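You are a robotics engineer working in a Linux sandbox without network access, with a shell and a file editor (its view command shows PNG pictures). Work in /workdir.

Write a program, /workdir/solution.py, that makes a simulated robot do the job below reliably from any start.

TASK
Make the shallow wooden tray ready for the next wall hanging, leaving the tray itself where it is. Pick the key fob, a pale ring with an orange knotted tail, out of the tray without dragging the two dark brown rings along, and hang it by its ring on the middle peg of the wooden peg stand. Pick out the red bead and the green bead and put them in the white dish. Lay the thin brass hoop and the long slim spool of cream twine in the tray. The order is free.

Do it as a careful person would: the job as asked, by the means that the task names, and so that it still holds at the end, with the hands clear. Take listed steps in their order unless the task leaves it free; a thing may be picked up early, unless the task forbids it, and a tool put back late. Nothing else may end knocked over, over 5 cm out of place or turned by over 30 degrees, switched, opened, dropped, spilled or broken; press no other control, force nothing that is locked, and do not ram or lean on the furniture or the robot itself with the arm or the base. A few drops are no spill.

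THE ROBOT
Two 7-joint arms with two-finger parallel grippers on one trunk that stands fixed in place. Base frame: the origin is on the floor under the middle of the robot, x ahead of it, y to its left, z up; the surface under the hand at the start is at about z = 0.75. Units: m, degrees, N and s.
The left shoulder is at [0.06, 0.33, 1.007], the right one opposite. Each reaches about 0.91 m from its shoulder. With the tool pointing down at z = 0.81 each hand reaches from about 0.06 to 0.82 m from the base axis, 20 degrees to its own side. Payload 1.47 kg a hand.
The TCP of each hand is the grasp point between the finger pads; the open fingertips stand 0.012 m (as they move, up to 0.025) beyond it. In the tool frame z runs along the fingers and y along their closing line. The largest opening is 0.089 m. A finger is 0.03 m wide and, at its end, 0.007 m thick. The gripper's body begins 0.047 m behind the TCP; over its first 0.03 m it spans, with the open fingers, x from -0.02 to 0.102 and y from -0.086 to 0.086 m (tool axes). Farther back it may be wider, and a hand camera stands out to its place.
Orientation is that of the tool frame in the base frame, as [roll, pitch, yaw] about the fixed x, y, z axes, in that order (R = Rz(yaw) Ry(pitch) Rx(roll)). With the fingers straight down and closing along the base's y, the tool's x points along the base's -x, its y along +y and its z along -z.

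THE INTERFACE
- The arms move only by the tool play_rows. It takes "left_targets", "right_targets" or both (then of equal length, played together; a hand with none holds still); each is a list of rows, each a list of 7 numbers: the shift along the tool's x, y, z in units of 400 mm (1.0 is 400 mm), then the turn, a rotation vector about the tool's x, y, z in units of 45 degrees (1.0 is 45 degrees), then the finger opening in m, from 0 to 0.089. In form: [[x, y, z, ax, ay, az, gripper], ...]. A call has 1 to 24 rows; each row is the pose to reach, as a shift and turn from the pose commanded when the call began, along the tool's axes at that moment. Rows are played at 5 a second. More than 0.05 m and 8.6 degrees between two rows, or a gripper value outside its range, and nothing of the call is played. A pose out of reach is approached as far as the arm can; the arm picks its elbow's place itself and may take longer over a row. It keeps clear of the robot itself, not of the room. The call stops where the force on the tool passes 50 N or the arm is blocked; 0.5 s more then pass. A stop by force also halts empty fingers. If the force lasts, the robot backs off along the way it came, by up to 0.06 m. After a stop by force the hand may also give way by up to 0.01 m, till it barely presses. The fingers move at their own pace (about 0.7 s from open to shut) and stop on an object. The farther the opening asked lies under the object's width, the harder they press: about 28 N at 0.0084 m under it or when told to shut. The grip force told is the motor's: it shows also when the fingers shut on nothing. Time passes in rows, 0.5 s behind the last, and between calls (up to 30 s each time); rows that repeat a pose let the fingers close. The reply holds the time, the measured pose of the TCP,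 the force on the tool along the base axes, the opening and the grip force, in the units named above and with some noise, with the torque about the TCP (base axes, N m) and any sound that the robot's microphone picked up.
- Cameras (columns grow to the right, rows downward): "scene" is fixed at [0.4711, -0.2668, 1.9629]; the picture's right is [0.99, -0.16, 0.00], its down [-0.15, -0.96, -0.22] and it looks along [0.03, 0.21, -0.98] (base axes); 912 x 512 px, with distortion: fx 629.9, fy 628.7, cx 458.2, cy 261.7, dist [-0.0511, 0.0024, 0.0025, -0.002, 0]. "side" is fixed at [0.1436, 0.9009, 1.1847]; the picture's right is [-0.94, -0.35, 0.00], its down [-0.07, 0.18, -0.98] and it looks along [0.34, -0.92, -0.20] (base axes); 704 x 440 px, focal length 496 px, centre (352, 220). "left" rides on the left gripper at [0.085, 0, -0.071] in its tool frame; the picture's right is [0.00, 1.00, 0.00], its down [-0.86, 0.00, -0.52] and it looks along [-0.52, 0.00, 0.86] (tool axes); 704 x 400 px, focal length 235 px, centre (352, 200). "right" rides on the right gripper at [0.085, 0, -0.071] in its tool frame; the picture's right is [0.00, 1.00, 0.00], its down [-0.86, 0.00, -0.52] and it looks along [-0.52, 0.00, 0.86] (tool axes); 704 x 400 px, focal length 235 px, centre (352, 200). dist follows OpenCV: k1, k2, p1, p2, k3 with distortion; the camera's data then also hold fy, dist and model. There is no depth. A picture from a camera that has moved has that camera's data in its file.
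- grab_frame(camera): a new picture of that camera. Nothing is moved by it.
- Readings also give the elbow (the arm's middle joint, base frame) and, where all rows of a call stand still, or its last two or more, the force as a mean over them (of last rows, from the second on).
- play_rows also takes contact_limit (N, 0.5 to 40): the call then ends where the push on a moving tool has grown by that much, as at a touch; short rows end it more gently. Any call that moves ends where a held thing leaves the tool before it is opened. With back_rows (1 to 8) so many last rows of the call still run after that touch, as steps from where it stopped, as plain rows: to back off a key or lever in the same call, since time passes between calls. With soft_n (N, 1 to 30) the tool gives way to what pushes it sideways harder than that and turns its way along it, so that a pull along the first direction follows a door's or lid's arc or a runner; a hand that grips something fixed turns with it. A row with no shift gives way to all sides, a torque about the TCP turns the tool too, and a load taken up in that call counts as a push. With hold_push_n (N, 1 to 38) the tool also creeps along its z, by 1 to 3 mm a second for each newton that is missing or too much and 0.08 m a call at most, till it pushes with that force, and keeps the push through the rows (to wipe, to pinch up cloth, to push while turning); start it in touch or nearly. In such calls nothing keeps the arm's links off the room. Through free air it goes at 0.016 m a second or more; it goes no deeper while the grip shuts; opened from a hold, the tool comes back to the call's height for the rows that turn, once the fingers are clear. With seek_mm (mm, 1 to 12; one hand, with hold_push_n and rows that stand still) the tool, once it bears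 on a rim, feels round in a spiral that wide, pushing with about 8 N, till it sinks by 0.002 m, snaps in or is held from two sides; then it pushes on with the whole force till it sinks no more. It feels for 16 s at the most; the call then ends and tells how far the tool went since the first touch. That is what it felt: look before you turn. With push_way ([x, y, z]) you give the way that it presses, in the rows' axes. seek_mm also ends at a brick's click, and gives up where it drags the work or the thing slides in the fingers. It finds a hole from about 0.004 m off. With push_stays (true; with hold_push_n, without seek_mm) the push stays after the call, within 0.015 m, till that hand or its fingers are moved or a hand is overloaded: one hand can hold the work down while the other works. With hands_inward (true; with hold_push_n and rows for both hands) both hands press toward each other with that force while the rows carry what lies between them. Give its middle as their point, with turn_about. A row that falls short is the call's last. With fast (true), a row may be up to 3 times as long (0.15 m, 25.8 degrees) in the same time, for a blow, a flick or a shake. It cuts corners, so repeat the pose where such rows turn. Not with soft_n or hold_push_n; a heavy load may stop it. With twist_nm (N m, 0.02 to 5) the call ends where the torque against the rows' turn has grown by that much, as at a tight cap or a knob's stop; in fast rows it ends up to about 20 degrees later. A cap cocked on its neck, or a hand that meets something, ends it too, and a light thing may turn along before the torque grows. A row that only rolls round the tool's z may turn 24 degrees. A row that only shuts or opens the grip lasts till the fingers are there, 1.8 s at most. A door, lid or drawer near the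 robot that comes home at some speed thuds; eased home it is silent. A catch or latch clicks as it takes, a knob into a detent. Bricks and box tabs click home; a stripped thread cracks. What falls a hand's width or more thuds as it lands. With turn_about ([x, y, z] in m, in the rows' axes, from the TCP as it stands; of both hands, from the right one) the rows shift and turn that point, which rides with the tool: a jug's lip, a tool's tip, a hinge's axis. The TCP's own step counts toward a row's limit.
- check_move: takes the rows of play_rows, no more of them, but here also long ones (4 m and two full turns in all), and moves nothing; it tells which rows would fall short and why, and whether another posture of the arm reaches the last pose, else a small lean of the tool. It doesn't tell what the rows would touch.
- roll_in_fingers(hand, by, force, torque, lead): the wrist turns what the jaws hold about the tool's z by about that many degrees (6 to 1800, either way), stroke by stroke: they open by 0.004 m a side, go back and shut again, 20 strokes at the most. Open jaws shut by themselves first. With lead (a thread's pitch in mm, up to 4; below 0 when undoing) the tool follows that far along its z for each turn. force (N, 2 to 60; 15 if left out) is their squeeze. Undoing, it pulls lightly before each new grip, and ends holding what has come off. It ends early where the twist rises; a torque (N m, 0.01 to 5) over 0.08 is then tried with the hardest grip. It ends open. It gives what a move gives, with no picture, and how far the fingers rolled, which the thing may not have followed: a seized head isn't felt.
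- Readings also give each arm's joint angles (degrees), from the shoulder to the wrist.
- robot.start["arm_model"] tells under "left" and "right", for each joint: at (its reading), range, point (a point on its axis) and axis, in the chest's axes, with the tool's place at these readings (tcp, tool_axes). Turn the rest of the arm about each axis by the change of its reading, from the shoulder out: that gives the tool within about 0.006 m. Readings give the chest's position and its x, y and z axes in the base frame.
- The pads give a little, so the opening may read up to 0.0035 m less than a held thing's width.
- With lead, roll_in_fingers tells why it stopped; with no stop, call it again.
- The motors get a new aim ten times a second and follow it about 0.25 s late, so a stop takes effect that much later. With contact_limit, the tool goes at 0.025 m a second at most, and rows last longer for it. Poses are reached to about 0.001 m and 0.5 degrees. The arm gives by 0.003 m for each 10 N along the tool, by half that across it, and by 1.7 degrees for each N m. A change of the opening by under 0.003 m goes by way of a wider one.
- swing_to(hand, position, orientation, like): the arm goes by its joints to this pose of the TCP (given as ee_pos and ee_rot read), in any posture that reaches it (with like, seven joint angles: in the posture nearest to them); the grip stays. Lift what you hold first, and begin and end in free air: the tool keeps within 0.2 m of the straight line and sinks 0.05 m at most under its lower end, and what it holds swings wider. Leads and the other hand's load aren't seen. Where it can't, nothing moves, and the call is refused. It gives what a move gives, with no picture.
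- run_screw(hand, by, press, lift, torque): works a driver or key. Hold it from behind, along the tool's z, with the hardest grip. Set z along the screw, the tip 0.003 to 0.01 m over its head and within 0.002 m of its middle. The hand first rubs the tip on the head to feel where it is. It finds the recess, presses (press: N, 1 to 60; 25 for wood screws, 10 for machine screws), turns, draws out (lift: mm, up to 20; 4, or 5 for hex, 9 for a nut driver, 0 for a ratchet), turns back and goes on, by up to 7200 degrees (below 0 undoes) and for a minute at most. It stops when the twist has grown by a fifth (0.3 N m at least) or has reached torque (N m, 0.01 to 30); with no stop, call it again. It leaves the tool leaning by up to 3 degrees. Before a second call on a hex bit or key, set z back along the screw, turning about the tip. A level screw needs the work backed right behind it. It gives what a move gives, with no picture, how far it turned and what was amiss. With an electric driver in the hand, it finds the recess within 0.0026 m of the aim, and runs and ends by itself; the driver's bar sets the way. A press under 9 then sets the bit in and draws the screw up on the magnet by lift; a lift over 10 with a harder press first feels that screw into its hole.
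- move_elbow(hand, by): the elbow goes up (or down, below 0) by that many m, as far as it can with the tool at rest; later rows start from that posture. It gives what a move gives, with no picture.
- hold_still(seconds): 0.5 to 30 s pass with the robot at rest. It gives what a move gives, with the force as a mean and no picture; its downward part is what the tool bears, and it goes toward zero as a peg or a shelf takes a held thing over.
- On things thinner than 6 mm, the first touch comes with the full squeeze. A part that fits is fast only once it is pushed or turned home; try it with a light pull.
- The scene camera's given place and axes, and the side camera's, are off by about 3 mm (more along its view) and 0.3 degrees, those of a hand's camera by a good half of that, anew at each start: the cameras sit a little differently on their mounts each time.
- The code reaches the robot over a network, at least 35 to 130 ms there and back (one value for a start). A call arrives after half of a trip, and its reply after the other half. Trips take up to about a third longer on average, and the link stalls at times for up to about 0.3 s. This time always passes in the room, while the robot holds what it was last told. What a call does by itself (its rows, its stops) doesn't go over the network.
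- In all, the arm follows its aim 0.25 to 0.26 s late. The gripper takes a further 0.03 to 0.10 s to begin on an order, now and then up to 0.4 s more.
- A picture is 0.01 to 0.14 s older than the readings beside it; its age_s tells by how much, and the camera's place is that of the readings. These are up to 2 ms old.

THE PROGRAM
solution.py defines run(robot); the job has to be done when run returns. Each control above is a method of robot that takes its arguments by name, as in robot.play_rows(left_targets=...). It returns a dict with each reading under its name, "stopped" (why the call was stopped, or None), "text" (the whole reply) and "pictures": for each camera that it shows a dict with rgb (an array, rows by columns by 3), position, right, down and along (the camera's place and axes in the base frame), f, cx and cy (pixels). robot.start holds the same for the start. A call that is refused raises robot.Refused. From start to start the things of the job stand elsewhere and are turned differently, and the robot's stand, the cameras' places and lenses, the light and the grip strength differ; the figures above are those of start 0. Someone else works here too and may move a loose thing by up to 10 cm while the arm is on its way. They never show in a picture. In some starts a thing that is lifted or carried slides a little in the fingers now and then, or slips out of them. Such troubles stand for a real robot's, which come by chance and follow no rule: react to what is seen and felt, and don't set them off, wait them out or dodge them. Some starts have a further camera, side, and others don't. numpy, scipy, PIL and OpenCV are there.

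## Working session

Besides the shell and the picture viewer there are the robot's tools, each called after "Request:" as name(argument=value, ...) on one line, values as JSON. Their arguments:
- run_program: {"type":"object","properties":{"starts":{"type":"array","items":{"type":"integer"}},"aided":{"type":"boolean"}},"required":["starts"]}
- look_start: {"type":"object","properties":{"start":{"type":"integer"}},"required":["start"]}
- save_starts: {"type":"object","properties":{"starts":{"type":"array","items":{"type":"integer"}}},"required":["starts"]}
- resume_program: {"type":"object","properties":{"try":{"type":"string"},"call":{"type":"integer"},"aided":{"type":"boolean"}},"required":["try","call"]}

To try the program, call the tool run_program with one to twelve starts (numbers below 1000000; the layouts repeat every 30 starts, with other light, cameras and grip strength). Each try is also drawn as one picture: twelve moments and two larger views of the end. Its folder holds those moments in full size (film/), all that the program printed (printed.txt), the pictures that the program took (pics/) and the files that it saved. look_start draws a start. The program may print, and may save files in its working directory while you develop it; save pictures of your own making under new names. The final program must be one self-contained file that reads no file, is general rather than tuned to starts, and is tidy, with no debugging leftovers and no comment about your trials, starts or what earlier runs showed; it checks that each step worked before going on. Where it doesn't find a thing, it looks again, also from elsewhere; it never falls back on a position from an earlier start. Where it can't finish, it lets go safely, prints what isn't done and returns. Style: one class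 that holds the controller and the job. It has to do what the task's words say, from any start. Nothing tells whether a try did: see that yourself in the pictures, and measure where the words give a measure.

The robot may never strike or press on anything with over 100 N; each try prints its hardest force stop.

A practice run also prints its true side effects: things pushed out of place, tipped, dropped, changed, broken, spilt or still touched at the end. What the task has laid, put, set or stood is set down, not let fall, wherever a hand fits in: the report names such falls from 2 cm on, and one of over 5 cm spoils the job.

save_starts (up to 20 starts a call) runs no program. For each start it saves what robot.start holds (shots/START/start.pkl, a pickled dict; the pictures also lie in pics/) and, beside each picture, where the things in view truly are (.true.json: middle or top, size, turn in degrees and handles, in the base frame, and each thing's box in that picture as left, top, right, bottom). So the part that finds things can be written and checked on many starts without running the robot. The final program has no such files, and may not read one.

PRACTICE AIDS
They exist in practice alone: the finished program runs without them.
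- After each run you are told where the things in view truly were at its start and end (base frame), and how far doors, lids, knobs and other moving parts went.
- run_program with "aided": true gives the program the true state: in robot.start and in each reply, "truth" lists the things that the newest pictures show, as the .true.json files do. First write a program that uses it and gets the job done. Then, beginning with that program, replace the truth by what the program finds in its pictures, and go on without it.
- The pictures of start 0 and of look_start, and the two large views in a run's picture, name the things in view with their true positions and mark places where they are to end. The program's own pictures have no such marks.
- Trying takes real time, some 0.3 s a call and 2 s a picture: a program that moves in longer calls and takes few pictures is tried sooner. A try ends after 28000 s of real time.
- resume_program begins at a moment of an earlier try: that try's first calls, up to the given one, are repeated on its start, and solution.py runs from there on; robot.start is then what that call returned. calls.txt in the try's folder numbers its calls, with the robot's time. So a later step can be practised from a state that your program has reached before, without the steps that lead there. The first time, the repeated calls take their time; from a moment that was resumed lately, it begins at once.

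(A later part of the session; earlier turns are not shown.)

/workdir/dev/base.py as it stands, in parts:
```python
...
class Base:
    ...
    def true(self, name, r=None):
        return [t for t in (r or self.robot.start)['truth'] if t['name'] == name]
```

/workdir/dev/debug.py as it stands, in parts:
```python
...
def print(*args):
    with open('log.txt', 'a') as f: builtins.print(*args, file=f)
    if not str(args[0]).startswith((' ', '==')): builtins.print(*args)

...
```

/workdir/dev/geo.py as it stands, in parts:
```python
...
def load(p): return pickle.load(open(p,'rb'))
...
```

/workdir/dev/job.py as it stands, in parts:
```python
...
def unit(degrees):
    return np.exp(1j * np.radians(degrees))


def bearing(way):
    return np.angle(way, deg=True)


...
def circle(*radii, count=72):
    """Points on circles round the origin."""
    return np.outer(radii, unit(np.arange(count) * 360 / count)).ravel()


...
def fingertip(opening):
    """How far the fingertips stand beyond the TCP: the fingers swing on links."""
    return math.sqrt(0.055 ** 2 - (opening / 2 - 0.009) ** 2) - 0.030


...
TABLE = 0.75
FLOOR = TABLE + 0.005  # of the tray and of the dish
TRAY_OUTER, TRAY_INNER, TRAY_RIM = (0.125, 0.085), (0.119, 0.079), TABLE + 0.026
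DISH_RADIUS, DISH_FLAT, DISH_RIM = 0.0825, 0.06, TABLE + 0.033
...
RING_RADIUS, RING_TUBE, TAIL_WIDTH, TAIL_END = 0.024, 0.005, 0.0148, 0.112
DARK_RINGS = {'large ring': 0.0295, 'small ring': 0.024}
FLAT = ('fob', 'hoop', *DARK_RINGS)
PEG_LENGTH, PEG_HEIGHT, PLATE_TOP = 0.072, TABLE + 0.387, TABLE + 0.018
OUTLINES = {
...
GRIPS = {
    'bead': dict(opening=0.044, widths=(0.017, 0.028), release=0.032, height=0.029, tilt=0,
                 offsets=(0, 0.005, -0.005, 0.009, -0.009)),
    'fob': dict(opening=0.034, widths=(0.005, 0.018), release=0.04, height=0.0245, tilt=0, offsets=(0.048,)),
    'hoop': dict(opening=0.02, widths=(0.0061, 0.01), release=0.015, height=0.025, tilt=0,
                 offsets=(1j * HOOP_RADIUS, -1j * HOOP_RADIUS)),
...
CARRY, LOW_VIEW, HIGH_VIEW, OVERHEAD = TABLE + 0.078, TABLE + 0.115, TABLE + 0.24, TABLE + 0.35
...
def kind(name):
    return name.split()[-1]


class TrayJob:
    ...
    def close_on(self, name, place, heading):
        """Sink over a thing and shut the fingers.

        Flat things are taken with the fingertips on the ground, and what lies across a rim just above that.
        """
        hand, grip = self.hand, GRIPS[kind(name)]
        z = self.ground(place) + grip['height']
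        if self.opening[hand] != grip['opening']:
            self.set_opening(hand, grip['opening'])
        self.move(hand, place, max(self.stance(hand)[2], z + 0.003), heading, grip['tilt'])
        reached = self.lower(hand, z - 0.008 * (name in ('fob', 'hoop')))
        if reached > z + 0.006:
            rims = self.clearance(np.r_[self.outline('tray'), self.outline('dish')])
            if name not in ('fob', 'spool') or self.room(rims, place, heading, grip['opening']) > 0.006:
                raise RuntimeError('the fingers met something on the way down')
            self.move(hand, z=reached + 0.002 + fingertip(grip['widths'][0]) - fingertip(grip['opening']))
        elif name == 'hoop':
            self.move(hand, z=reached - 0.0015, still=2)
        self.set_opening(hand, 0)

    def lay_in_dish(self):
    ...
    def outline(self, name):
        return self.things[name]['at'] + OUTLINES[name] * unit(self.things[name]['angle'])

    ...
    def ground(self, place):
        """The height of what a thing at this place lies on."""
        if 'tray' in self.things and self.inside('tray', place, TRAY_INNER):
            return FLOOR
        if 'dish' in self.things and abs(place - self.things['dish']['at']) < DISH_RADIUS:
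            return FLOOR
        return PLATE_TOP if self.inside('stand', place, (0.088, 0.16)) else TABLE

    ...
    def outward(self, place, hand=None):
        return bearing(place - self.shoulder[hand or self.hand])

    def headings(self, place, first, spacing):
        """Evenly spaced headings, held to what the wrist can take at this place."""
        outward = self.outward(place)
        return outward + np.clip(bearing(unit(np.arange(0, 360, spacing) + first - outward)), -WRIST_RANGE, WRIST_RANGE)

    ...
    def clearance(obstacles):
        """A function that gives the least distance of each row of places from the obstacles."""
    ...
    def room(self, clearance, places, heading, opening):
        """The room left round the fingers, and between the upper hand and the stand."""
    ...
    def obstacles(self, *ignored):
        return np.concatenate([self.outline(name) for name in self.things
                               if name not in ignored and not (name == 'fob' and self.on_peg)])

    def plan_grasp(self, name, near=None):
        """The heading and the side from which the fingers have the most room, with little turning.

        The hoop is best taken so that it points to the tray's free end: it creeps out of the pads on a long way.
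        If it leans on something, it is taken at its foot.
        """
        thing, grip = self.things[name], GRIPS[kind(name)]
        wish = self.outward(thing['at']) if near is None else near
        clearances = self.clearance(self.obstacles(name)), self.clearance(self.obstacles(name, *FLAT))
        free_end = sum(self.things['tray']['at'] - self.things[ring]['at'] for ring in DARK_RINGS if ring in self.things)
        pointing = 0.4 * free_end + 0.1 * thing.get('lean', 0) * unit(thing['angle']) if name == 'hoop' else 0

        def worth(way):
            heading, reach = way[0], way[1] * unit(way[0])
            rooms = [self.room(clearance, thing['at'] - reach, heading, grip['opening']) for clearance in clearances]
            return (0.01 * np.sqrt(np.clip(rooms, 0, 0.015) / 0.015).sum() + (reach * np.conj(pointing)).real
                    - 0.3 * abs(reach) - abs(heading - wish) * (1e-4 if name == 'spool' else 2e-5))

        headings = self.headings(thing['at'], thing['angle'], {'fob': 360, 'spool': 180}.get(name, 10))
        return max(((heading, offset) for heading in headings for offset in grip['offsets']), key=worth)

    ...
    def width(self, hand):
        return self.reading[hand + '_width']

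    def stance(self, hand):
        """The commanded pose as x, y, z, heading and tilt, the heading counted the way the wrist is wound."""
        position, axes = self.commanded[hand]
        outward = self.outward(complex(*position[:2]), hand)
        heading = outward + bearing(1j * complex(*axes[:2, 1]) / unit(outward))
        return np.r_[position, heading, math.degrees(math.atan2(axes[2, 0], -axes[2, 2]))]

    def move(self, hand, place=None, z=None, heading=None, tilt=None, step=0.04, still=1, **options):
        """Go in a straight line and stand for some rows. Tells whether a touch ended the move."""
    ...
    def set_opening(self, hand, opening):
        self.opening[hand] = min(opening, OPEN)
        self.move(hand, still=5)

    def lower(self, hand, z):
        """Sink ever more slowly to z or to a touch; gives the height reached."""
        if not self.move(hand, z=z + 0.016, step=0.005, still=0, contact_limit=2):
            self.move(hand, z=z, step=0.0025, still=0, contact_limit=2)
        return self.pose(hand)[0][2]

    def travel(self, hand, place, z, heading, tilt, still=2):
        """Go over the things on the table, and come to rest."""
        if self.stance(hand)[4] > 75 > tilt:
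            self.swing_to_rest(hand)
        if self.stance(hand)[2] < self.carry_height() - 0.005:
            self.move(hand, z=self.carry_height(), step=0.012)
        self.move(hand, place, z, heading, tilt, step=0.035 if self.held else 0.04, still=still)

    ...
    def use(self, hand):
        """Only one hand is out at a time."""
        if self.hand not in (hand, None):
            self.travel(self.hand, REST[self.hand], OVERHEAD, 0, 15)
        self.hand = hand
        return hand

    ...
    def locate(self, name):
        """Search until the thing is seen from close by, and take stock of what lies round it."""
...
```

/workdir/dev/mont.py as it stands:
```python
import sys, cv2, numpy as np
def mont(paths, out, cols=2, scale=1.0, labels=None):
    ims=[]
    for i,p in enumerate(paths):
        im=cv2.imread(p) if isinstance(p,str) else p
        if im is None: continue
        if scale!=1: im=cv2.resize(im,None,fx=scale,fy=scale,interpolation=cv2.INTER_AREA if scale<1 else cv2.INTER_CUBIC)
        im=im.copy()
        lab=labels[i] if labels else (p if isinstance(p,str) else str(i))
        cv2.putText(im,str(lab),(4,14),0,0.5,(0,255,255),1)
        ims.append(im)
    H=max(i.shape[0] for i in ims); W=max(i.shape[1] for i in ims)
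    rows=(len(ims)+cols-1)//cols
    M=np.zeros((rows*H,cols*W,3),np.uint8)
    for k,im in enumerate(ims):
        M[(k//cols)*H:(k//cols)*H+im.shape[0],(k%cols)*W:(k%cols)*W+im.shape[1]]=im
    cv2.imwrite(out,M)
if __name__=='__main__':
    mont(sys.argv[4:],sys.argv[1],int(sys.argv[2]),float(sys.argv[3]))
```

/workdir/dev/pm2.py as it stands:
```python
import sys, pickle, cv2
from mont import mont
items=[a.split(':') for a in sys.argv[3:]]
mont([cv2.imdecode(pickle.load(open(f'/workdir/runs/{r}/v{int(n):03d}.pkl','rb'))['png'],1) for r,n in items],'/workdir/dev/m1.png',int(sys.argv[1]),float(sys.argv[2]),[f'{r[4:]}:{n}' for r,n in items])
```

View /workdir/dev/m1.png

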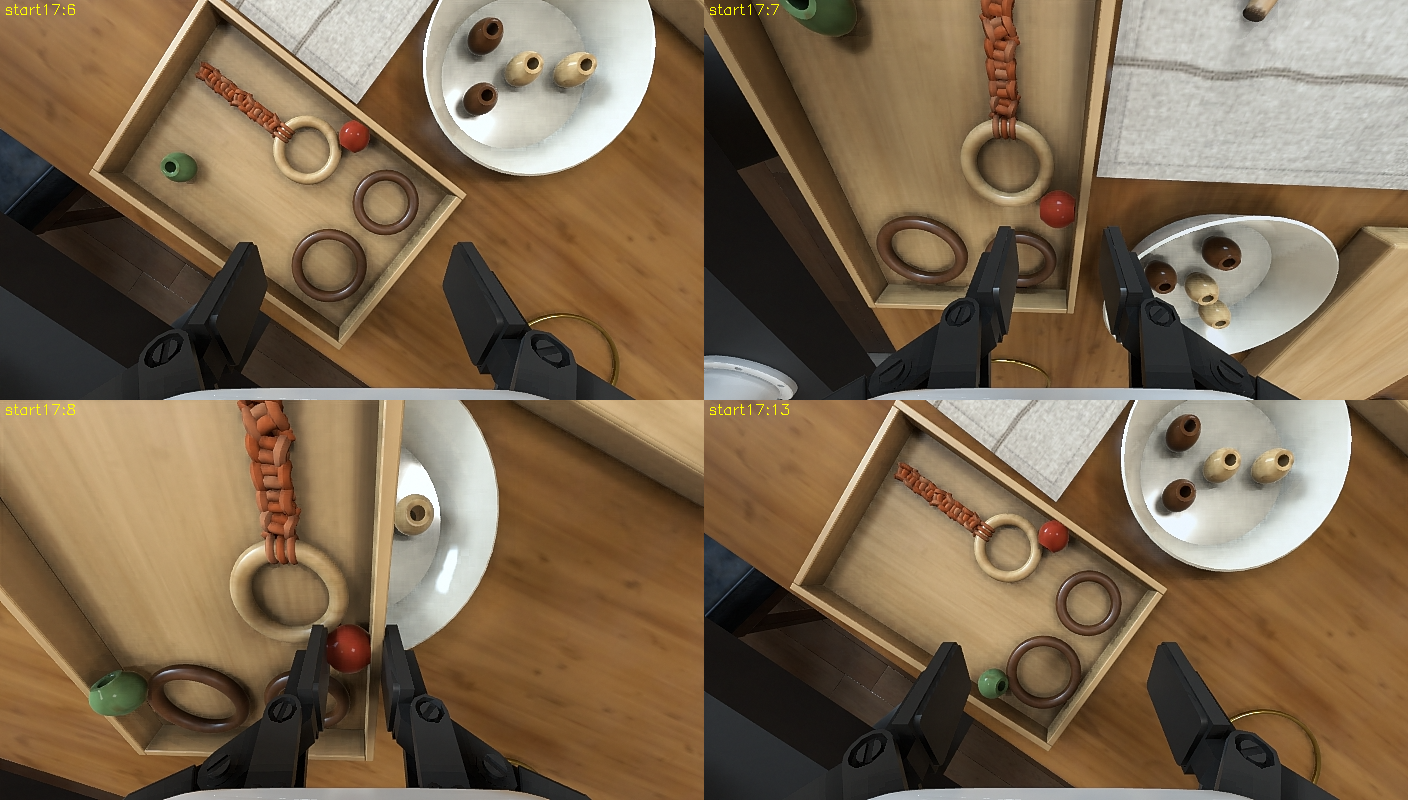

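```bash
cd /workdir/dev; sed -n '363,380p;578,632p' ../runs/025_start17/log.txt | cut -c1-190
```

```text
== green bead
  t=327.8 r n=5 [0.311, -0.066, 0.865, 46.388, 25.0] e=[0.3, 1.5, -0.6] w=0.089 F=[-0.5, 0.2, -0.3] j=[172, 42, -115, 162, 75, 33, -52]   
  pic 46 right
    find green bead in 46 half 0.12: e=(0.8,0.4) a=0/105 s=0.93 | e=(64.3,-0.6) a=0/105 s=0.00 0.0s
    find tray in 46 half 0.1: e=(0.2,-0.2) a=78/78 s=0.65 | e=(28.8,-48.8) a=166/78 s=0.45 1.7s
    rings ['e=(0.1,-1.7) a=0/75 s=1.00', 'e=(1.1,-3.1) a=-0/77 s=0.97']
    find red bead in 46 half 0.12: e=(4.2,0.3) a=1/-102 s=1.10 | e=(20.2,-6.2) a=0/105 s=0.00 0.1s
    find fob in 46 half 0.12: e=(-2.5,1.2) a=141/257 s=0.56 | e=(22.5,-37.1) a=150/257 s=0.16 2.2s
  t=334.4 r n=7 [0.336, 0.002, 0.828, 70.102, 0.1] e=[-0.1, -1.0, -0.9] w=0.0441 F=[0.5, -0.3, 0.7] j=[129, 33, -81, 133, 45, 51, -52]   
  pic 47 right
    find green bead in 47 half 0.02: e=(0.8,-1.6) a=1/105 s=1.00 0.0s
  t=335.6 r n=2 [0.335, 0.0, 0.827, 70.102, 0.1] e=[-0.7, -0.2, -0.2] w=0.0441 F=[1.0, -0.1, 0.5] j=[130, 33, -81, 133, 45, 51, -52]   
  t=337.3 r n=6 [0.336, -0.0, 0.799, 70.151, 0.1] e=[1.2, -0.8, -1.3] w=0.0441 F=[-0.8, -0.7, 0.8] j=[124, 34, -74, 134, 48, 47, -55] {'contact_limit': 2}  
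  t=339.2 r n=7 [0.336, -0.001, 0.79, 70.2, 0.2] e=[-0.5, -0.9, 5.6] w=0.0441 F=[0.1, -0.4, 0.8] j=[122, 35, -72, 134, 50, 46, -55] {'contact_limit': 2} stopped in row 7 (right hand): the fo
  t=345.6 r n=5 [0.336, -0.001, 0.79, 70.25, 0.25] e=[0.6, 0.6, 1.1] w=0.0305 F=[0.9, 0.4, 2.1] j=[123, 35, -72, 134, 49, 46, -55]   
green bead: the fingers do not hold it.
  t=347.1 r n=5 [0.336, -0.0, 0.79, 70.024, 0.225] e=[-0.5, 0.6, -0.4] w=0.0427 F=[-0.6, -0.6, 0.6] j=[123, 35, -72, 134, 50, 46, -55]   
  t=348.7 r n=5 [0.336, -0.001, 0.828, 69.912, 0.062] e=[0.5, -0.5, 0.6] w=0.0427 F=[-0.1, 0.5, 0.7] j=[129, 32, -81, 133, 43, 50, -51]   
INJECT drop fob at [0.642, -0.191, 1.081, 0.2, 89.847]
fob: the fingers do not hold it.
  t=525.1 r n=5 [0.642, -0.191, 1.081, 0.15, 89.927] e=[0.0, 0.2, 0.7] w=0.0203 F=[0.1, 0.6, 0.2] j=[102, 78, -97, 126, 168, 25, -93]   
  t=526.5 r n=4 [0.61, -0.191, 1.082, 0.125, 89.974] e=[0.1, 0.2, 1.0] w=0.0203 F=[0.6, -0.6, -0.4] j=[108, 81, -99, 132, 166, 25, -89]   
  t=531.0 swing [0.379, -0.441, 1.1, 0.251, 14.9] j=[11, -43, -22, 132, -13, 74, -6] 
  t=534.1 r n=13 [0.612, -0.208, 0.864, 12.321, 25.05] e=[2.2, -0.0, -1.3] w=0.089 F=[0.3, 0.6, -0.9] j=[26, 14, -12, 128, 10, 13, -8]   
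   TRUTH pic 69 knotted key fob [0.612, -0.226, 1.107] -> [0.704, -0.006, 0.756] yaw 180.0 tilt 179
  pic 69 right
    find fob in 69 half 0.12: e=(-3.8,-72.9) a=-93/270 s=0.42 1.0s
  t=536.6 r n=4 [0.624, -0.146, 0.865, 18.172, 25.05] e=[-0.3, -1.4, -0.1] w=0.089 F=[-0.3, -0.4, 0.2] j=[28, 18, -10, 122, 9, 15, -7]   
  pic 70 right
    find fob in 70 half 0.12: e=(0.8,84.0) a=90/270 s=0.85 | e=(-4.2,-83.2) a=-93/270 s=0.45 1.1s
  t=539.5 r n=6 [0.635, -0.002, 0.866, 29.433, 24.9] e=[-0.5, 0.6, 1.1] w=0.089 F=[-0.3, -0.1, 0.9] j=[35, 29, -6, 105, 5, 22, -3]   
  pic 71 right
    find fob in 71 half 0.12: e=(1.0,80.6) a=90/270 s=0.87 | e=(-26.6,-68.8) a=-109/270 s=0.38 1.3s
    find dish in 71 half 0.1: e=(1.6,2.2) a=2/91 s=0.62 | e=(28.4,12.0) a=2/91 s=0.44 0.1s
  t=543.9 r n=11 [0.706, -0.015, 0.827, 89.815, 0.05] e=[2.5, -0.9, -1.4] w=0.0336 F=[0.0, 0.6, -0.1] j=[24, 68, 6, 33, -6, 78, -62]   
  pic 72 right
    find fob in 72 half 0.02: e=(1.6,81.0) a=90/270 s=0.86 | e=(1.7,81.2) a=-90/270 s=0.00 0.4s
  t=545.4 r n=2 [0.706, -0.014, 0.827, 90.232, 0.1] e=[1.0, -0.4, -0.5] w=0.0336 F=[-0.3, 0.1, 0.0] j=[24, 68, 6, 33, -6, 78, -63]   
  t=547.5 r n=9 [0.706, -0.014, 0.799, 90.199, -0.1] e=[0.1, -0.3, 16.5] w=0.0336 F=[-0.9, 0.4, 1.5] j=[24, 71, 6, 34, -6, 76, -62] {'contact_limit': 2} stopped in row 8 (right hand): the fo
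  t=548.5 r n=2 [0.706, -0.015, 0.801, 90.2, -0.0] e=[-0.6, -0.5, -0.6] w=0.0336 F=[0.0, 0.1, 0.0] j=[24, 68, 7, 38, -6, 74, -62]   
  t=550.4 r n=5 [0.706, -0.015, 0.801, 90.2, 0.05] e=[-0.3, -0.3, -0.2] w=0.0001 F=[0.7, 0.1, 0.3] j=[24, 68, 7, 38, -6, 74, -62]   
fob: the fingers do not hold it.
  t=552.0 r n=5 [0.706, -0.015, 0.801, 90.2, 0.075] e=[0.5, 0.4, -0.2] w=0.0119 F=[0.2, -0.2, -0.4] j=[24, 69, 7, 37, -6, 74, -62]   
  t=553.3 r n=4 [0.707, -0.014, 0.828, 90.2, 0.138] e=[1.0, 0.6, -0.4] w=0.0119 F=[1.0, 0.3, 0.5] j=[24, 69, 7, 32, -6, 79, -63]   
  t=556.1 r n=11 [0.636, -0.006, 0.865, 29.452, 25.0] e=[-0.4, 0.1, -0.1] w=0.0888 F=[-0.8, 0.4, -0.2] j=[32, 29, -3, 105, 4, 21, -3]   
  pic 73 right
    find fob in 73 half 0.12: e=(0.9,80.8) a=90/270 s=0.87 | e=(-28.1,-28.7) a=-126/270 s=0.37 1.0s
    find dish in 73 half 0.1: e=(1.5,2.2) a=1/91 s=0.62 | e=(29.1,12.2) a=-1/91 s=0.41 0.1s
  t=560.1 r n=11 [0.704, -0.014, 0.828, 89.913, 0.0] e=[-1.0, -0.1, -0.6] w=0.0337 F=[0.2, -0.3, 0.2] j=[24, 68, 8, 34, -8, 79, -62]   
  pic 74 right
    find fob in 74 half 0.02: e=(1.9,81.4) a=90/270 s=0.87 0.4s
  t=561.6 r n=2 [0.706, -0.013, 0.828, 90.05, -0.1] e=[0.0, 0.6, 0.9] w=0.0337 F=[0.6, 0.4, -0.4] j=[24, 70, 8, 29, -8, 81, -62]   
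  t=563.9 r n=10 [0.707, -0.014, 0.799, 90.1, -0.2] e=[0.7, -0.8, 16.2] w=0.0337 F=[-0.3, -0.5, 0.1] j=[24, 71, 8, 34, -8, 76, -62] {'contact_limit': 2} stopped in row 8 (right hand): the fo
  t=564.8 r n=2 [0.706, -0.014, 0.801, 90.1, -0.1] e=[-0.2, -0.1, -0.6] w=0.0337 F=[-0.7, 0.3, 0.0] j=[23, 69, 8, 37, -8, 74, -62]   
  t=566.4 r n=5 [0.706, -0.014, 0.801, 90.1, -0.05] e=[-0.5, 1.0, 1.0] w=0.0 F=[0.5, 0.6, 0.2] j=[23, 69, 8, 37, -8, 74, -62]   
fob: the fingers do not hold it.
  t=567.9 r n=5 [0.706, -0.013, 0.801, 90.1, -0.125] e=[-0.2, 0.6, 0.5] w=0.012 F=[-0.6, 0.9, 0.1] j=[24, 71, 8, 33, -8, 76, -62]   
  t=569.3 r n=4 [0.706, -0.013, 0.828, 90.1, -0.163] e=[0.3, 0.1, -0.6] w=0.012 F=[0.7, -0.2, -0.1] j=[24, 72, 8, 27, -8, 82, -62]   
  t=572.0 r n=11 [0.636, -0.005, 0.866, 29.459, 25.05] e=[0.5, 0.1, 1.3] w=0.0884 F=[-0.6, -0.4, 0.8] j=[31, 29, -2, 105, 2, 21, -2]   
  pic 75 right
    find fob in 75 half 0.12: e=(1.2,80.8) a=90/270 s=0.87 | e=(-8.0,-22.1) a=-105/270 s=0.36 1.0s
    find dish in 75 half 0.1: e=(1.7,2.1) a=1/91 s=0.61 | e=(29.5,12.1) a=1/91 s=0.42 0.0s
  t=576.0 r n=11 [0.705, -0.014, 0.828, 89.99, 0.1] e=[-1.1, 0.2, -0.6] w=0.0344 F=[-0.6, -0.9, 0.1] j=[23, 67, 10, 36, -9, 78, -61]   
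  pic 76 right
    find fob in 76 half 0.02: e=(1.8,81.3) a=90/270 s=0.87 | e=(1.8,81.5) a=-90/270 s=0.00 0.3s
  t=577.4 r n=2 [0.706, -0.013, 0.828, 90.405, 0.1] e=[-0.1, 0.6, -0.3] w=0.0344 F=[-1.0, -0.4, 0.1] j=[23, 69, 10, 32, -9, 79, -62]   
  t=579.6 r n=10 [0.706, -0.014, 0.799, 90.5, 0.2] e=[0.4, -0.7, 16.2] w=0.0344 F=[-1.2, 0.1, 0.1] j=[23, 70, 10, 36, -9, 75, -62] {'contact_limit': 2} stopped in row 9 (right hand): the for
  t=580.6 r n=2 [0.706, -0.014, 0.801, 90.45, 0.2] e=[0.1, 0.0, -0.4] w=0.0344 F=[0.0, -0.1, 0.8] j=[23, 70, 10, 36, -9, 75, -62]   
  t=582.5 r n=5 [0.706, -0.014, 0.801, 90.425, 0.05] e=[-1.1, 0.4, -0.1] w=0.0 F=[0.2, -0.5, -0.1] j=[23, 69, 10, 37, -10, 75, -62]   
fob: the fingers do not hold it.
  t=584.3 r n=5 [0.706, -0.014, 0.801, 90.413, -0.025] e=[-0.6, 0.2, -0.1] w=0.0119 F=[1.5, -0.1, 0.1] j=[23, 69, 10, 37, -10, 75, -62]   
  t=585.6 r n=4 [0.706, -0.014, 0.828, 90.406, -0.063] e=[0.1, 0.0, -0.5] w=0.0119 F=[0.5, 0.0, -0.3] j=[23, 68, 10, 33, -9, 79, -62]   
  t=588.4 r n=11 [0.636, -0.006, 0.866, 29.404, 24.9] e=[1.0, -0.9, 1.1] w=0.0887 F=[-0.3, 0.2, 0.6] j=[29, 29, 0, 105, 0, 22, 0]   
```

```bash
cd /workdir/dev; python3 pm2.py 2 1 025_start17:46 025_start17:47 025_start17:71 025_start17:72
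```

```text
(no output)
```

View /workdir/dev/m1.png

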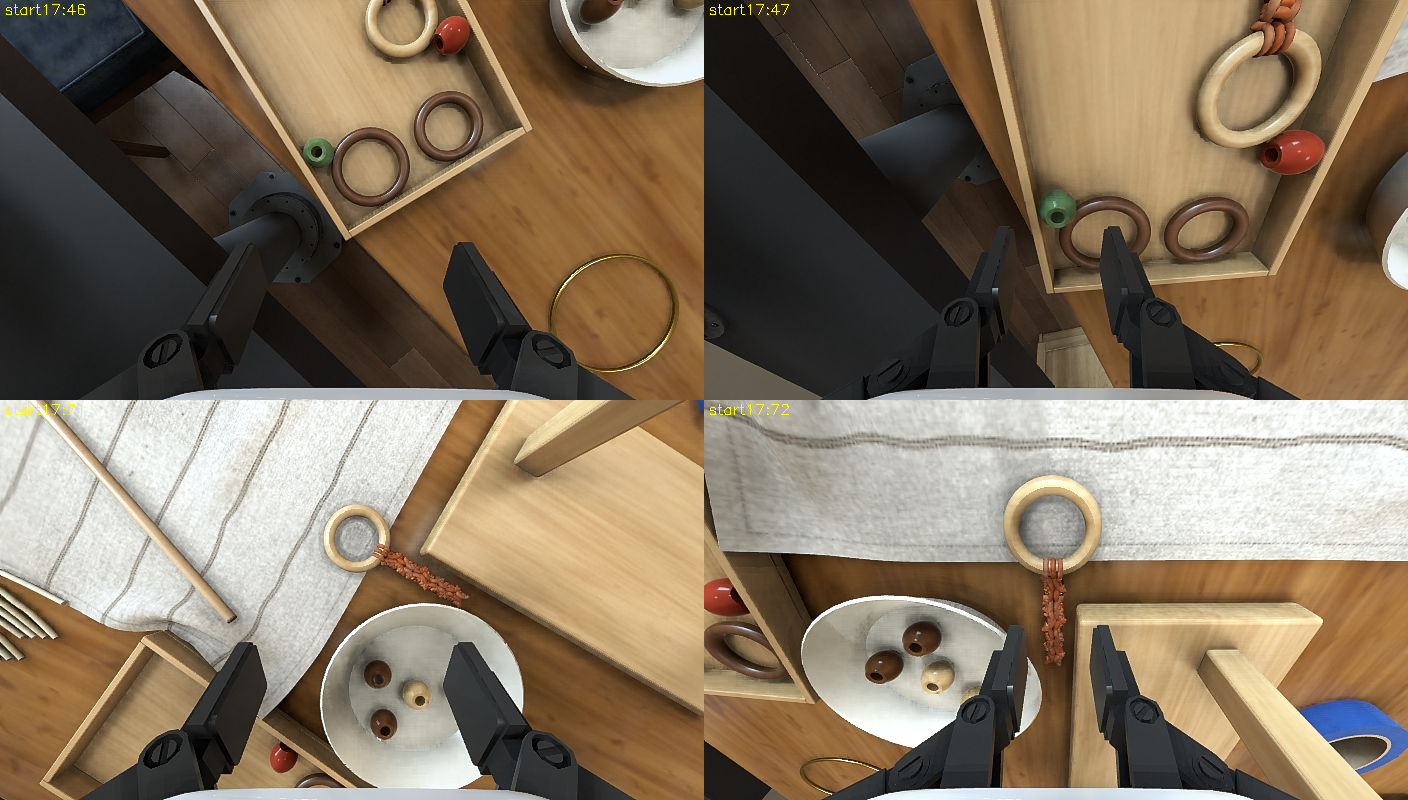

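```bash
cd /workdir; ls shots | head -3; ls shots/30 shots/30/pics; python3 - <<'E'
import json,glob
for s in (30,31,32):
    f=glob.glob(f'/workdir/shots/{s}/**/*scene*.true.json',recursive=True)[0]
    d=json.load(open(f))
    d=d if isinstance(d,list) else d.get('things',d)
    for t in d:
        if any(k in t['name'] for k in ('bead','fob','ring','hoop','spool')): print(s,{k:v for k,v in t.items() if k not in('box',)})
E
grep -h "w=0.02" runs/023_start*/log.txt | grep "n=5" | awk '{for(i=1;i<=NF;i++) if($i ~ /^w=/) print $i}' | sort | uniq -c | sort -k2 | tr '\n' ' '
```

```text
0
1
10
shots/30:
pics
start.pkl

shots/30/pics:
000_left.json
000_left.png
000_left.true.json
000_right.json
000_right.png
000_right.true.json
000_scene.json
000_scene.png
000_scene.true.json
000_side.json
000_side.png
000_side.true.json
30 {'name': 'knotted key fob', 'centre': [0.381, 0.094, 0.761], 'size': [0.063, 0.142, 0.014], 'yaw': -179.0, 'tilt': 1, 'foot_top_z': [0.753, 0.768]}
30 {'name': 'wooden bead', 'centre': [0.307, 0.062, 0.767], 'size': [0.024, 0.024, 0.022], 'yaw': 91.0, 'tilt': 0, 'foot_top_z': [0.756, 0.777]}
30 {'name': 'bead dish', 'centre': [0.56, -0.03, 0.767], 'size': [0.168, 0.164, 0.033], 'yaw': 90.0, 'tilt': 0, 'foot_top_z': [0.75, 0.783]}
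30 {'name': 'wooden bead', 'centre': [0.306, 0.127, 0.767], 'size': [0.024, 0.024, 0.022], 'yaw': 91.0, 'tilt': 0, 'foot_top_z': [0.756, 0.777]}
30 {'name': 'brass hoop', 'centre': [0.436, -0.297, 0.752], 'size': [0.124, 0.124, 0.006], 'yaw': -6.0, 'tilt': 0, 'foot_top_z': [0.749, 0.755]}
30 {'name': 'ring tray', 'top': [0.347, 0.053, 0.755], 'size': [0.23, 0.15], 'yaw': 91.0}
30 {'name': 'twine spool', 'centre': [0.714, 0.32, 0.77], 'size': [0.038, 0.038, 0.151], 'yaw': -124.0, 'tilt': 90, 'foot_top_z': [0.751, 0.79]}
30 {'name': 'ring tray', 'centre': [0.347, 0.053, 0.763], 'size': [0.25, 0.17, 0.026], 'yaw': 91.0, 'tilt': 0, 'foot_top_z': [0.75, 0.776]}
30 {'name': 'small wooden ring', 'centre': [0.389, -0.026, 0.761], 'size': [0.063, 0.063, 0.014], 'yaw': 91.0, 'tilt': 0, 'foot_top_z': [0.754, 0.768]}
30 {'name': 'large wooden ring', 'centre': [0.313, -0.023, 0.761], 'size': [0.073, 0.073, 0.014], 'yaw': 91.0, 'tilt': 0, 'foot_top_z': [0.754, 0.768]}
31 {'name': 'knotted key fob', 'centre': [0.328, -0.038, 0.761], 'size': [0.063, 0.142, 0.014], 'yaw': 4.0, 'tilt': 1, 'foot_top_z': [0.753, 0.768]}
31 {'name': 'wooden bead', 'centre': [0.401, -0.003, 0.767], 'size': [0.024, 0.024, 0.022], 'yaw': -86.0, 'tilt': 0, 'foot_top_z': [0.756, 0.777]}
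31 {'name': 'bead dish', 'centre': [0.56, -0.03, 0.767], 'size': [0.168, 0.164, 0.033], 'yaw': 90.0, 'tilt': 0, 'foot_top_z': [0.75, 0.783]}
31 {'name': 'wooden bead', 'centre': [0.405, -0.068, 0.767], 'size': [0.024, 0.024, 0.022], 'yaw': -86.0, 'tilt': 0, 'foot_top_z': [0.756, 0.777]}
31 {'name': 'brass hoop', 'centre': [0.418, -0.328, 0.752], 'size': [0.124, 0.124, 0.006], 'yaw': -94.0, 'tilt': 0, 'foot_top_z': [0.749, 0.755]}
31 {'name': 'ring tray', 'top': [0.36, 0.004, 0.755], 'size': [0.23, 0.15], 'yaw': -86.0}
31 {'name': 'twine spool', 'centre': [0.714, 0.32, 0.77], 'size': [0.038, 0.038, 0.151], 'yaw': -124.0, 'tilt': 90, 'foot_top_z': [0.751, 0.79]}
31 {'name': 'ring tray', 'centre': [0.36, 0.004, 0.763], 'size': [0.25, 0.17, 0.026], 'yaw': -86.0, 'tilt': 0, 'foot_top_z': [0.75, 0.776]}
31 {'name': 'small wooden ring', 'centre': [0.314, 0.081, 0.761], 'size': [0.063, 0.063, 0.014], 'yaw': -86.0, 'tilt': 0, 'foot_top_z': [0.754, 0.768]}
31 {'name': 'large wooden ring', 'centre': [0.39, 0.081, 0.761], 'size': [0.073, 0.073, 0.014], 'yaw': -86.0, 'tilt': 0, 'foot_top_z': [0.754, 0.768]}
32 {'name': 'knotted key fob', 'centre': [0.323, 0.063, 0.761], 'size': [0.063, 0.142, 0.014], 'yaw': 0.0, 'tilt': 1, 'foot_top_z': [0.753, 0.768]}
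32 {'name': 'wooden bead', 'centre': [0.398, 0.093, 0.767], 'size': [0.024, 0.024, 0.022], 'yaw': -90.0, 'tilt': 0, 'foot_top_z': [0.756, 0.777]}
32 {'name': 'bead dish', 'centre': [0.56, -0.03, 0.767], 'size': [0.168, 0.164, 0.033], 'yaw': 90.0, 'tilt': 0, 'foot_top_z': [0.75, 0.783]}
32 {'name': 'wooden bead', 'centre': [0.398, 0.028, 0.767], 'size': [0.024, 0.024, 0.022], 'yaw': -90.0, 'tilt': 0, 'foot_top_z': [0.756, 0.777]}
32 {'name': 'brass hoop', 'centre': [0.329, -0.338, 0.752], 'size': [0.124, 0.124, 0.006], 'yaw': -113.0, 'tilt': 0, 'foot_top_z': [0.749, 0.755]}
32 {'name': 'ring tray', 'top': [0.358, 0.103, 0.755], 'size': [0.23, 0.15], 'yaw': -90.0}
32 {'name': 'twine spool', 'centre': [0.714, 0.32, 0.77], 'size': [0.038, 0.038, 0.151], 'yaw': -124.0, 'tilt': 90, 'foot_top_z': [0.751, 0.79]}
32 {'name': 'ring tray', 'centre': [0.358, 0.103, 0.763], 'size': [0.25, 0.17, 0.026], 'yaw': -90.0, 'tilt': 0, 'foot_top_z': [0.75, 0.776]}
32 {'name': 'small wooden ring', 'centre': [0.318, 0.183, 0.761], 'size': [0.063, 0.063, 0.014], 'yaw': -90.0, 'tilt': 0, 'foot_top_z': [0.754, 0.768]}
32 {'name': 'large wooden ring', 'centre': [0.393, 0.178, 0.761], 'size': [0.073, 0.073, 0.014], 'yaw': -90.0, 'tilt': 0, 'foot_top_z': [0.754, 0.768]}
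      1 w=0.02       1 w=0.0201       1 w=0.0202       1 w=0.0203       1 w=0.0204       2 w=0.0206       1 w=0.0207       1 w=0.0236       2 w=0.0239       5 w=0.0241       1 w=0.0242       3 w=0.0243       3 w=0.0244       2 w=0.0245       5 w=0.0246 
```

```bash
cd /workdir/dev; cp job.py job_v5.py; python3 - <<'E'
s=open('job.py').read()
def rep(a,b):
    global s
    assert s.count(a)==1,a
    s=s.replace(a,b)
rep('''        """Sink over a thing and shut the fingers.

        Flat things are taken with the fingertips on the ground, and what lies across a rim just above that.
        """
''','''        """Sink over a thing and shut the fingers.

        Flat things are taken with the fingertips on the ground. With something in the way, they shut just above that.
        """
''')
rep('''        reached = self.lower(hand, z - 0.008 * (name in ('fob', 'hoop')))
        if reached > z + 0.006:
            rims = self.clearance(np.r_[self.outline('tray'), self.outline('dish')])
            if name not in ('fob', 'spool') or self.room(rims, place, heading, grip['opening']) > 0.006:
                raise RuntimeError('the fingers met something on the way down')
            self.move(hand, z=reached + 0.002 + fingertip(grip['widths'][0]) - fingertip(grip['opening']))
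        elif name == 'hoop':
            self.move(hand, z=reached - 0.0015, still=2)
        self.set_opening(hand, 0)
''','''        hurdle = self.top_between_pads(name, place, heading) + fingertip(grip['opening'])
        reached = self.lower(hand, max(z - 0.008 * (name in ('fob', 'hoop')), hurdle))
        cramped = reached > z + 0.006
        if cramped:
            self.move(hand, z=reached + 0.002 + fingertip(grip['widths'][0]) - fingertip(grip['opening']))
        elif name == 'hoop':
            self.move(hand, z=reached - 0.0015, still=2)
        self.set_opening(hand, 0)
        if cramped and self.width(hand) < grip['widths'][0]:
            if kind(name) in ('bead', 'fob'):
                self.draw_free(name, place)
            raise RuntimeError('the fingers had no room beside it')

    def draw_free(self, name, place):
        """Rest the shut fingertips on a bead or on the fob's tail, and draw it toward open ground."""
        hand, heading, clearances = self.hand, self.stance(self.hand)[3], self.clearances(name)
        place = place if name == 'fob' else self.things[name]['at']
        path = np.linspace(0.005, 0.03, 6)[:, None]
        way = max(circle(1, count=24), key=lambda way: sum(clearance(place + way * path).sum() for clearance in clearances))
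        if name != 'fob':
            heading = min(self.headings(place, bearing(way), 180), key=lambda along: abs(along - heading))
        self.travel(hand, place + 0.004 * way, CARRY, heading, 0)
        self.lower(hand, self.ground(place) + fingertip(0))
        self.move(hand, place + 0.025 * way, step=0.003, hold_push_n=1.5)
        self.move(hand, z=CARRY, step=0.012)
''')
rep('''    def plan_grasp(self, name, near=None):''','''    def clearances(self, name):
        """From all other things, and from the tall ones alone."""
        return self.clearance(self.obstacles(name)), self.clearance(self.obstacles(name, *FLAT))

    def top_between_pads(self, name, place, heading):
        """The height of the tallest other thing that the fingers would clamp at this place, or 0."""
        def clamped(other):
            local = (self.outline(other) - place) / unit(heading)
            return ((abs(local.real) < 0.01) & (abs(local.imag) < GRIPS[kind(name)]['opening'] / 2)).any()

        return max((top for other, top in TOPS.items() if other != name and other in self.things and clamped(other)), default=0)

    def plan_grasp(self, name, near=None):''')
rep('''        clearances = self.clearance(self.obstacles(name)), self.clearance(self.obstacles(name, *FLAT))
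        free_end''','''        clearances = self.clearances(name)
        free_end''')
rep('''            return (0.01 * np.sqrt(np.clip(rooms, 0, 0.015) / 0.015).sum() + (reach * np.conj(pointing)).real
                    - 0.3 * abs(reach) - abs(heading - wish) * (1e-4 if name == 'spool' else 2e-5))
''','''            return (0.01 * np.sqrt(np.clip(rooms, 0, 0.015) / 0.015).sum() + (reach * np.conj(pointing)).real
                    - max(self.top_between_pads(name, thing['at'] - reach, heading) - TABLE, 0)
                    - 0.3 * abs(reach) - abs(heading - wish) * (1e-4 if name == 'spool' else 2e-5))
''')
rep('''PEG_LENGTH, PEG_HEIGHT, PLATE_TOP''','''TOPS = {'tray': TRAY_RIM, 'dish': DISH_RIM, **dict.fromkeys(('fob', *DARK_RINGS), FLOOR + 2 * RING_TUBE)}
PEG_LENGTH, PEG_HEIGHT, PLATE_TOP''')
open('job.py','w').write(s)
E
cat > cramp.py <<'E'

# ---- development only: first push things against the tray's walls, then do the job
class Cramp(Debug):
    def push(self, name, start, goal, heading):
        hand = self.hand
        self.opening[hand] = 0
        self.travel(hand, start, CARRY, heading, 0)
        self.move(hand, z=FLOOR + 0.028, step=0.006, contact_limit=3)
        self.move(hand, goal, step=0.004)
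        self.move(hand, z=CARRY, step=0.01)
        self.things[name]['at'] += goal - start

    def survey(self):
        super().survey()
        tray = self.things['tray']; u = unit(tray['angle'])
        loc = lambda p: (p - tray['at']) / u
        glo = lambda p: tray['at'] + p * u
        for name in ('red bead', 'green bead'): self.locate(name)
        self.locate('fob')
        order = sorted(('red bead', 'green bead'), key=lambda n: -abs(loc(self.things[n]['at']).real))
        for name, corner in zip(order, (True, False)):
            b = loc(self.things[name]['at'])
            goal = complex(np.sign(b.real) * (0.119 - 0.012) if corner else b.real, np.sign(b.imag) * (0.079 - 0.012))
            self.use('right')
            for _ in range(2):
                b = loc(self.things[name]['at'])
                if abs(goal - b) < 0.004: break
                way = (goal - b) / abs(goal - b) if not corner else complex(np.sign(b.real), np.sign(b.imag)) / 2 ** .5
                if corner and abs(b.real) < 0.1: way = (goal - b) / abs(goal - b)
                h = min(self.headings(glo(b), bearing(way * u) + 90, 180), key=lambda h: abs(h - self.outward(glo(b))))
                self.push(name, glo(b - 0.026 * way), glo(goal - 0.0205 * way), h)
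                self.locate(name)
        fob = self.things['fob']; tail = fob['at'] - 0.03 * unit(fob['angle'])
        t = loc(tail); way = 1j * np.sign(t.imag)
        h = min(self.headings(tail, tray['angle'], 180), key=lambda h: abs(h - self.outward(tail)))
        if FOB:
            t = loc(fob['at'] - 0.07 * unit(fob['angle']))
            self.push('fob', glo(t - 0.022 * way), glo(complex(t.real, way.imag * (0.079 - 0.024))), h)
        print('CRAMPED')


def run(robot):
    for f in glob.glob('v[0-9][0-9][0-9].pkl') + glob.glob('log.txt'): os.remove(f)
    Cramp(robot).run()
FOB = True
E
cat job.py debug.py cramp.py > ../solution.py; python3 -m py_compile ../solution.py; rm -rf ../__pycache__
```

```text
(no output)
```

Request:
run_program(starts=[0,1,2,17], aided=true)

```text
start 0: the program ran to its end; ended at 480 s after 225 calls; force stops 0; side effects: none; picture: runs/026_start0/film.png
truly, at the start (base frame, m): knotted key fob middle [0.381, 0.094, 0.761], turned -179.0 degrees; middle peg top [0.725, -0.13, 1.138], turned -90.0 degrees; wooden bead middle [0.307, 0.062, 0.767], turned 91.0 degrees; bead dish middle [0.56, -0.03, 0.767], turned 90.0 degrees; wooden bead middle [0.306, 0.127, 0.767], turned 91.0 degrees; brass hoop middle [0.436, -0.297, 0.752], turned -6.0 degrees; ring tray top [0.347, 0.053, 0.755], turned 91.0 degrees; twine spool middle [0.714, 0.32, 0.77], turned -124.0 degrees; ring tray middle [0.347, 0.053, 0.763], turned 91.0 degrees; small wooden ring middle [0.389, -0.026, 0.761], turned 91.0 degrees; large wooden ring middle [0.313, -0.023, 0.761], turned 91.0 degrees
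truly, at the end (base frame, m): knotted key fob middle [0.735, -0.132, 1.079], turned -91.0 degrees; middle peg top [0.725, -0.13, 1.138], turned -90.0 degrees; wooden bead middle [0.536, -0.053, 0.766], turned 116.0 degrees; bead dish middle [0.56, -0.03, 0.767], turned 90.0 degrees; wooden bead middle [0.587, -0.016, 0.766], turned 24.0 degrees; brass hoop middle [0.358, 0.113, 0.758], turned -2.0 degrees; ring tray top [0.348, 0.056, 0.755], turned 89.0 degrees; twine spool middle [0.358, 0.089, 0.777], turned -173.0 degrees; ring tray middle [0.348, 0.056, 0.763], turned 89.0 degrees; small wooden ring middle [0.387, -0.024, 0.761], turned 89.0 degrees; large wooden ring middle [0.312, -0.018, 0.761], turned 89.0 degrees; working cord middle [0.403, 0.438, 0.752]; working cord middle [0.412, 0.429, 0.752]; working cord middle [0.42, 0.421, 0.752]; working cord middle [0.427, 0.413, 0.752]; working cord middle [0.436, 0.414, 0.752]
truly, parts that move: phone side button slides from 0 (shut) to 1 (open) mm: -0 at the start, -0 to -0 on the way, -0 at the end
CRAMPED
green bead: the fingers had no room beside it.
green bead: the fingers had no room beside it.
fob: the fingers had no room beside it.
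fob: the fingers had no room beside it.
hoop: the fingers do not hold it.
All is in its place.

start 1: the program ran to its end; ended at 651 s after 333 calls; force stops 0; side effects: none; picture: runs/026_start1/film.png
truly, at the start (base frame, m): knotted key fob middle [0.328, -0.038, 0.761], turned 4.0 degrees; middle peg top [0.725, -0.13, 1.138], turned -90.0 degrees; wooden bead middle [0.401, -0.003, 0.767], turned -86.0 degrees; bead dish middle [0.56, -0.03, 0.767], turned 90.0 degrees; wooden bead middle [0.405, -0.068, 0.767], turned -86.0 degrees; brass hoop middle [0.418, -0.328, 0.752], turned -94.0 degrees; ring tray top [0.36, 0.004, 0.755], turned -86.0 degrees; twine spool middle [0.714, 0.32, 0.77], turned -124.0 degrees; ring tray middle [0.36, 0.004, 0.763], turned -86.0 degrees; small wooden ring middle [0.315, 0.081, 0.761], turned -86.0 degrees; large wooden ring middle [0.39, 0.081, 0.761], turned -86.0 degrees
truly, at the end (base frame, m): knotted key fob middle [0.316, -0.031, 0.761], turned -8.0 degrees; middle peg top [0.725, -0.13, 1.138], turned -90.0 degrees; wooden bead middle [0.552, -0.055, 0.766], turned -52.0 degrees; bead dish middle [0.56, -0.03, 0.767], turned 90.0 degrees; wooden bead middle [0.601, -0.015, 0.766], turned -25.0 degrees; brass hoop middle [0.358, -0.056, 0.764], turned -93.0 degrees; ring tray top [0.361, 0.002, 0.755], turned -87.0 degrees; twine spool middle [0.37, -0.037, 0.78], turned 175.0 degrees; ring tray middle [0.361, 0.002, 0.763], turned -87.0 degrees; small wooden ring middle [0.317, 0.081, 0.761], turned -87.0 degrees; large wooden ring middle [0.392, 0.079, 0.761], turned -87.0 degrees; working cord middle [0.403, 0.438, 0.752]; working cord middle [0.412, 0.429, 0.752]; working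 cord middle [0.42, 0.421, 0.752]; working cord middle [0.427, 0.413, 0.752]; working cord middle [0.436, 0.414, 0.752]
truly, parts that move: phone side button slides from 0 (shut) to 1 (open) mm: -0 at the start, -0 to -0 on the way, -0 at the end
CRAMPED
green bead: the fingers had no room beside it.
green bead: the fingers had no room beside it.
fob: the fingers had no room beside it.
fob: the fingers had no room beside it.
fob: the fingers had no room beside it.
fob: the fingers had no room beside it.
fob: the fingers had no room beside it.
fob: the fingers had no room beside it.
fob: the fingers had no room beside it.
fob: the fingers had no room beside it.
hoop: the fingers do not hold it.
spool: it came to rest too high over the tray.
Not in its place: fob.

start 2: the program ran to its end; ended at 441 s after 211 calls; force stops 0; side effects: none; picture: runs/026_start2/film.png
truly, at the start (base frame, m): knotted key fob middle [0.323, 0.063, 0.761], turned 0.0 degrees; middle peg top [0.725, -0.13, 1.138], turned -90.0 degrees; wooden bead middle [0.398, 0.093, 0.767], turned -90.0 degrees; bead dish middle [0.56, -0.03, 0.767], turned 90.0 degrees; wooden bead middle [0.398, 0.028, 0.767], turned -90.0 degrees; brass hoop middle [0.329, -0.338, 0.752], turned -113.0 degrees; ring tray top [0.358, 0.103, 0.755], turned -90.0 degrees; twine spool middle [0.714, 0.32, 0.77], turned -124.0 degrees; ring tray middle [0.358, 0.103, 0.763], turned -90.0 degrees; small wooden ring middle [0.318, 0.183, 0.761], turned -90.0 degrees; large wooden ring middle [0.393, 0.178, 0.761], turned -90.0 degrees
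truly, at the end (base frame, m): knotted key fob middle [0.731, -0.13, 1.079], turned -90.0 degrees; middle peg top [0.725, -0.13, 1.138], turned -90.0 degrees; wooden bead middle [0.547, -0.053, 0.766], turned -60.0 degrees; bead dish middle [0.56, -0.03, 0.767], turned 90.0 degrees; wooden bead middle [0.601, -0.011, 0.766], turned -26.0 degrees; brass hoop middle [0.343, 0.048, 0.758], turned -113.0 degrees; ring tray top [0.353, 0.097, 0.755], turned -92.0 degrees; twine spool middle [0.333, 0.06, 0.778], turned -149.0 degrees; ring tray middle [0.353, 0.097, 0.763], turned -92.0 degrees; small wooden ring middle [0.316, 0.178, 0.761], turned -92.0 degrees; large wooden ring middle [0.391, 0.171, 0.761], turned -92.0 degrees; working cord middle [0.403, 0.438, 0.752]; working cord middle [0.412, 0.429, 0.752]; working cord middle [0.42, 0.421, 0.752]; working cord middle [0.427, 0.413, 0.752]; working cord middle [0.436, 0.414, 0.752]
truly, parts that move: phone side button slides from 0 (shut) to 1 (open) mm: -0 at the start, -0 to -0 on the way, -0 at the end
CRAMPED
green bead: the fingers had no room beside it.
green bead: the fingers had no room beside it.
fob: the fingers had no room beside it.
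fob: the fingers had no room beside it.
All is in its place.

start 17: the program ran to its end; ended at 444 s after 211 calls; force stops 0; side effects: none; picture: runs/026_start17/film.png
truly, at the start (base frame, m): knotted key fob middle [0.455, 0.06, 0.761], turned -180.0 degrees; middle peg top [0.775, -0.18, 1.138], turned -90.0 degrees; wooden bead middle [0.38, 0.03, 0.767], turned 90.0 degrees; bead dish middle [0.61, -0.08, 0.767], turned 90.0 degrees; wooden bead middle [0.38, 0.095, 0.767], turned 90.0 degrees; brass hoop middle [0.431, -0.297, 0.752], turned 76.0 degrees; ring tray top [0.42, 0.02, 0.755], turned 90.0 degrees; twine spool middle [0.764, 0.27, 0.77], turned -124.0 degrees; ring tray middle [0.42, 0.02, 0.763], turned 90.0 degrees; small wooden ring middle [0.46, -0.06, 0.761], turned 90.0 degrees; large wooden ring middle [0.385, -0.055, 0.761], turned 90.0 degrees
truly, at the end (base frame, m): knotted key fob middle [0.783, -0.18, 1.079], turned -90.0 degrees; middle peg top [0.775, -0.18, 1.138], turned -90.0 degrees; wooden bead middle [0.587, -0.108, 0.766], turned 137.0 degrees; bead dish middle [0.61, -0.08, 0.767], turned 90.0 degrees; wooden bead middle [0.638, -0.069, 0.766], turned 33.0 degrees; brass hoop middle [0.437, 0.069, 0.758], turned 77.0 degrees; ring tray top [0.424, 0.025, 0.755], turned 88.0 degrees; twine spool middle [0.426, 0.07, 0.779], turned -134.0 degrees; ring tray middle [0.424, 0.025, 0.763], turned 88.0 degrees; small wooden ring middle [0.462, -0.056, 0.761], turned 88.0 degrees; large wooden ring middle [0.387, -0.049, 0.761], turned 88.0 degrees; working cord middle [0.453, 0.388, 0.752]; working cord middle [0.462, 0.379, 0.752]; working cord middle [0.349, 0.484, 0.738]; working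 cord middle [0.47, 0.371, 0.752]; working cord middle [0.343, 0.514, 0.741]
truly, parts that move: phone side button slides from 0 (shut) to 1 (open) mm: -0 at the start, -0 to -0 on the way, -0 at the end
CRAMPED
green bead: the fingers had no room beside it.
green bead: the fingers had no room beside it.
fob: the fingers had no room beside it.
fob: the fingers had no room beside it.
All is in its place.
```

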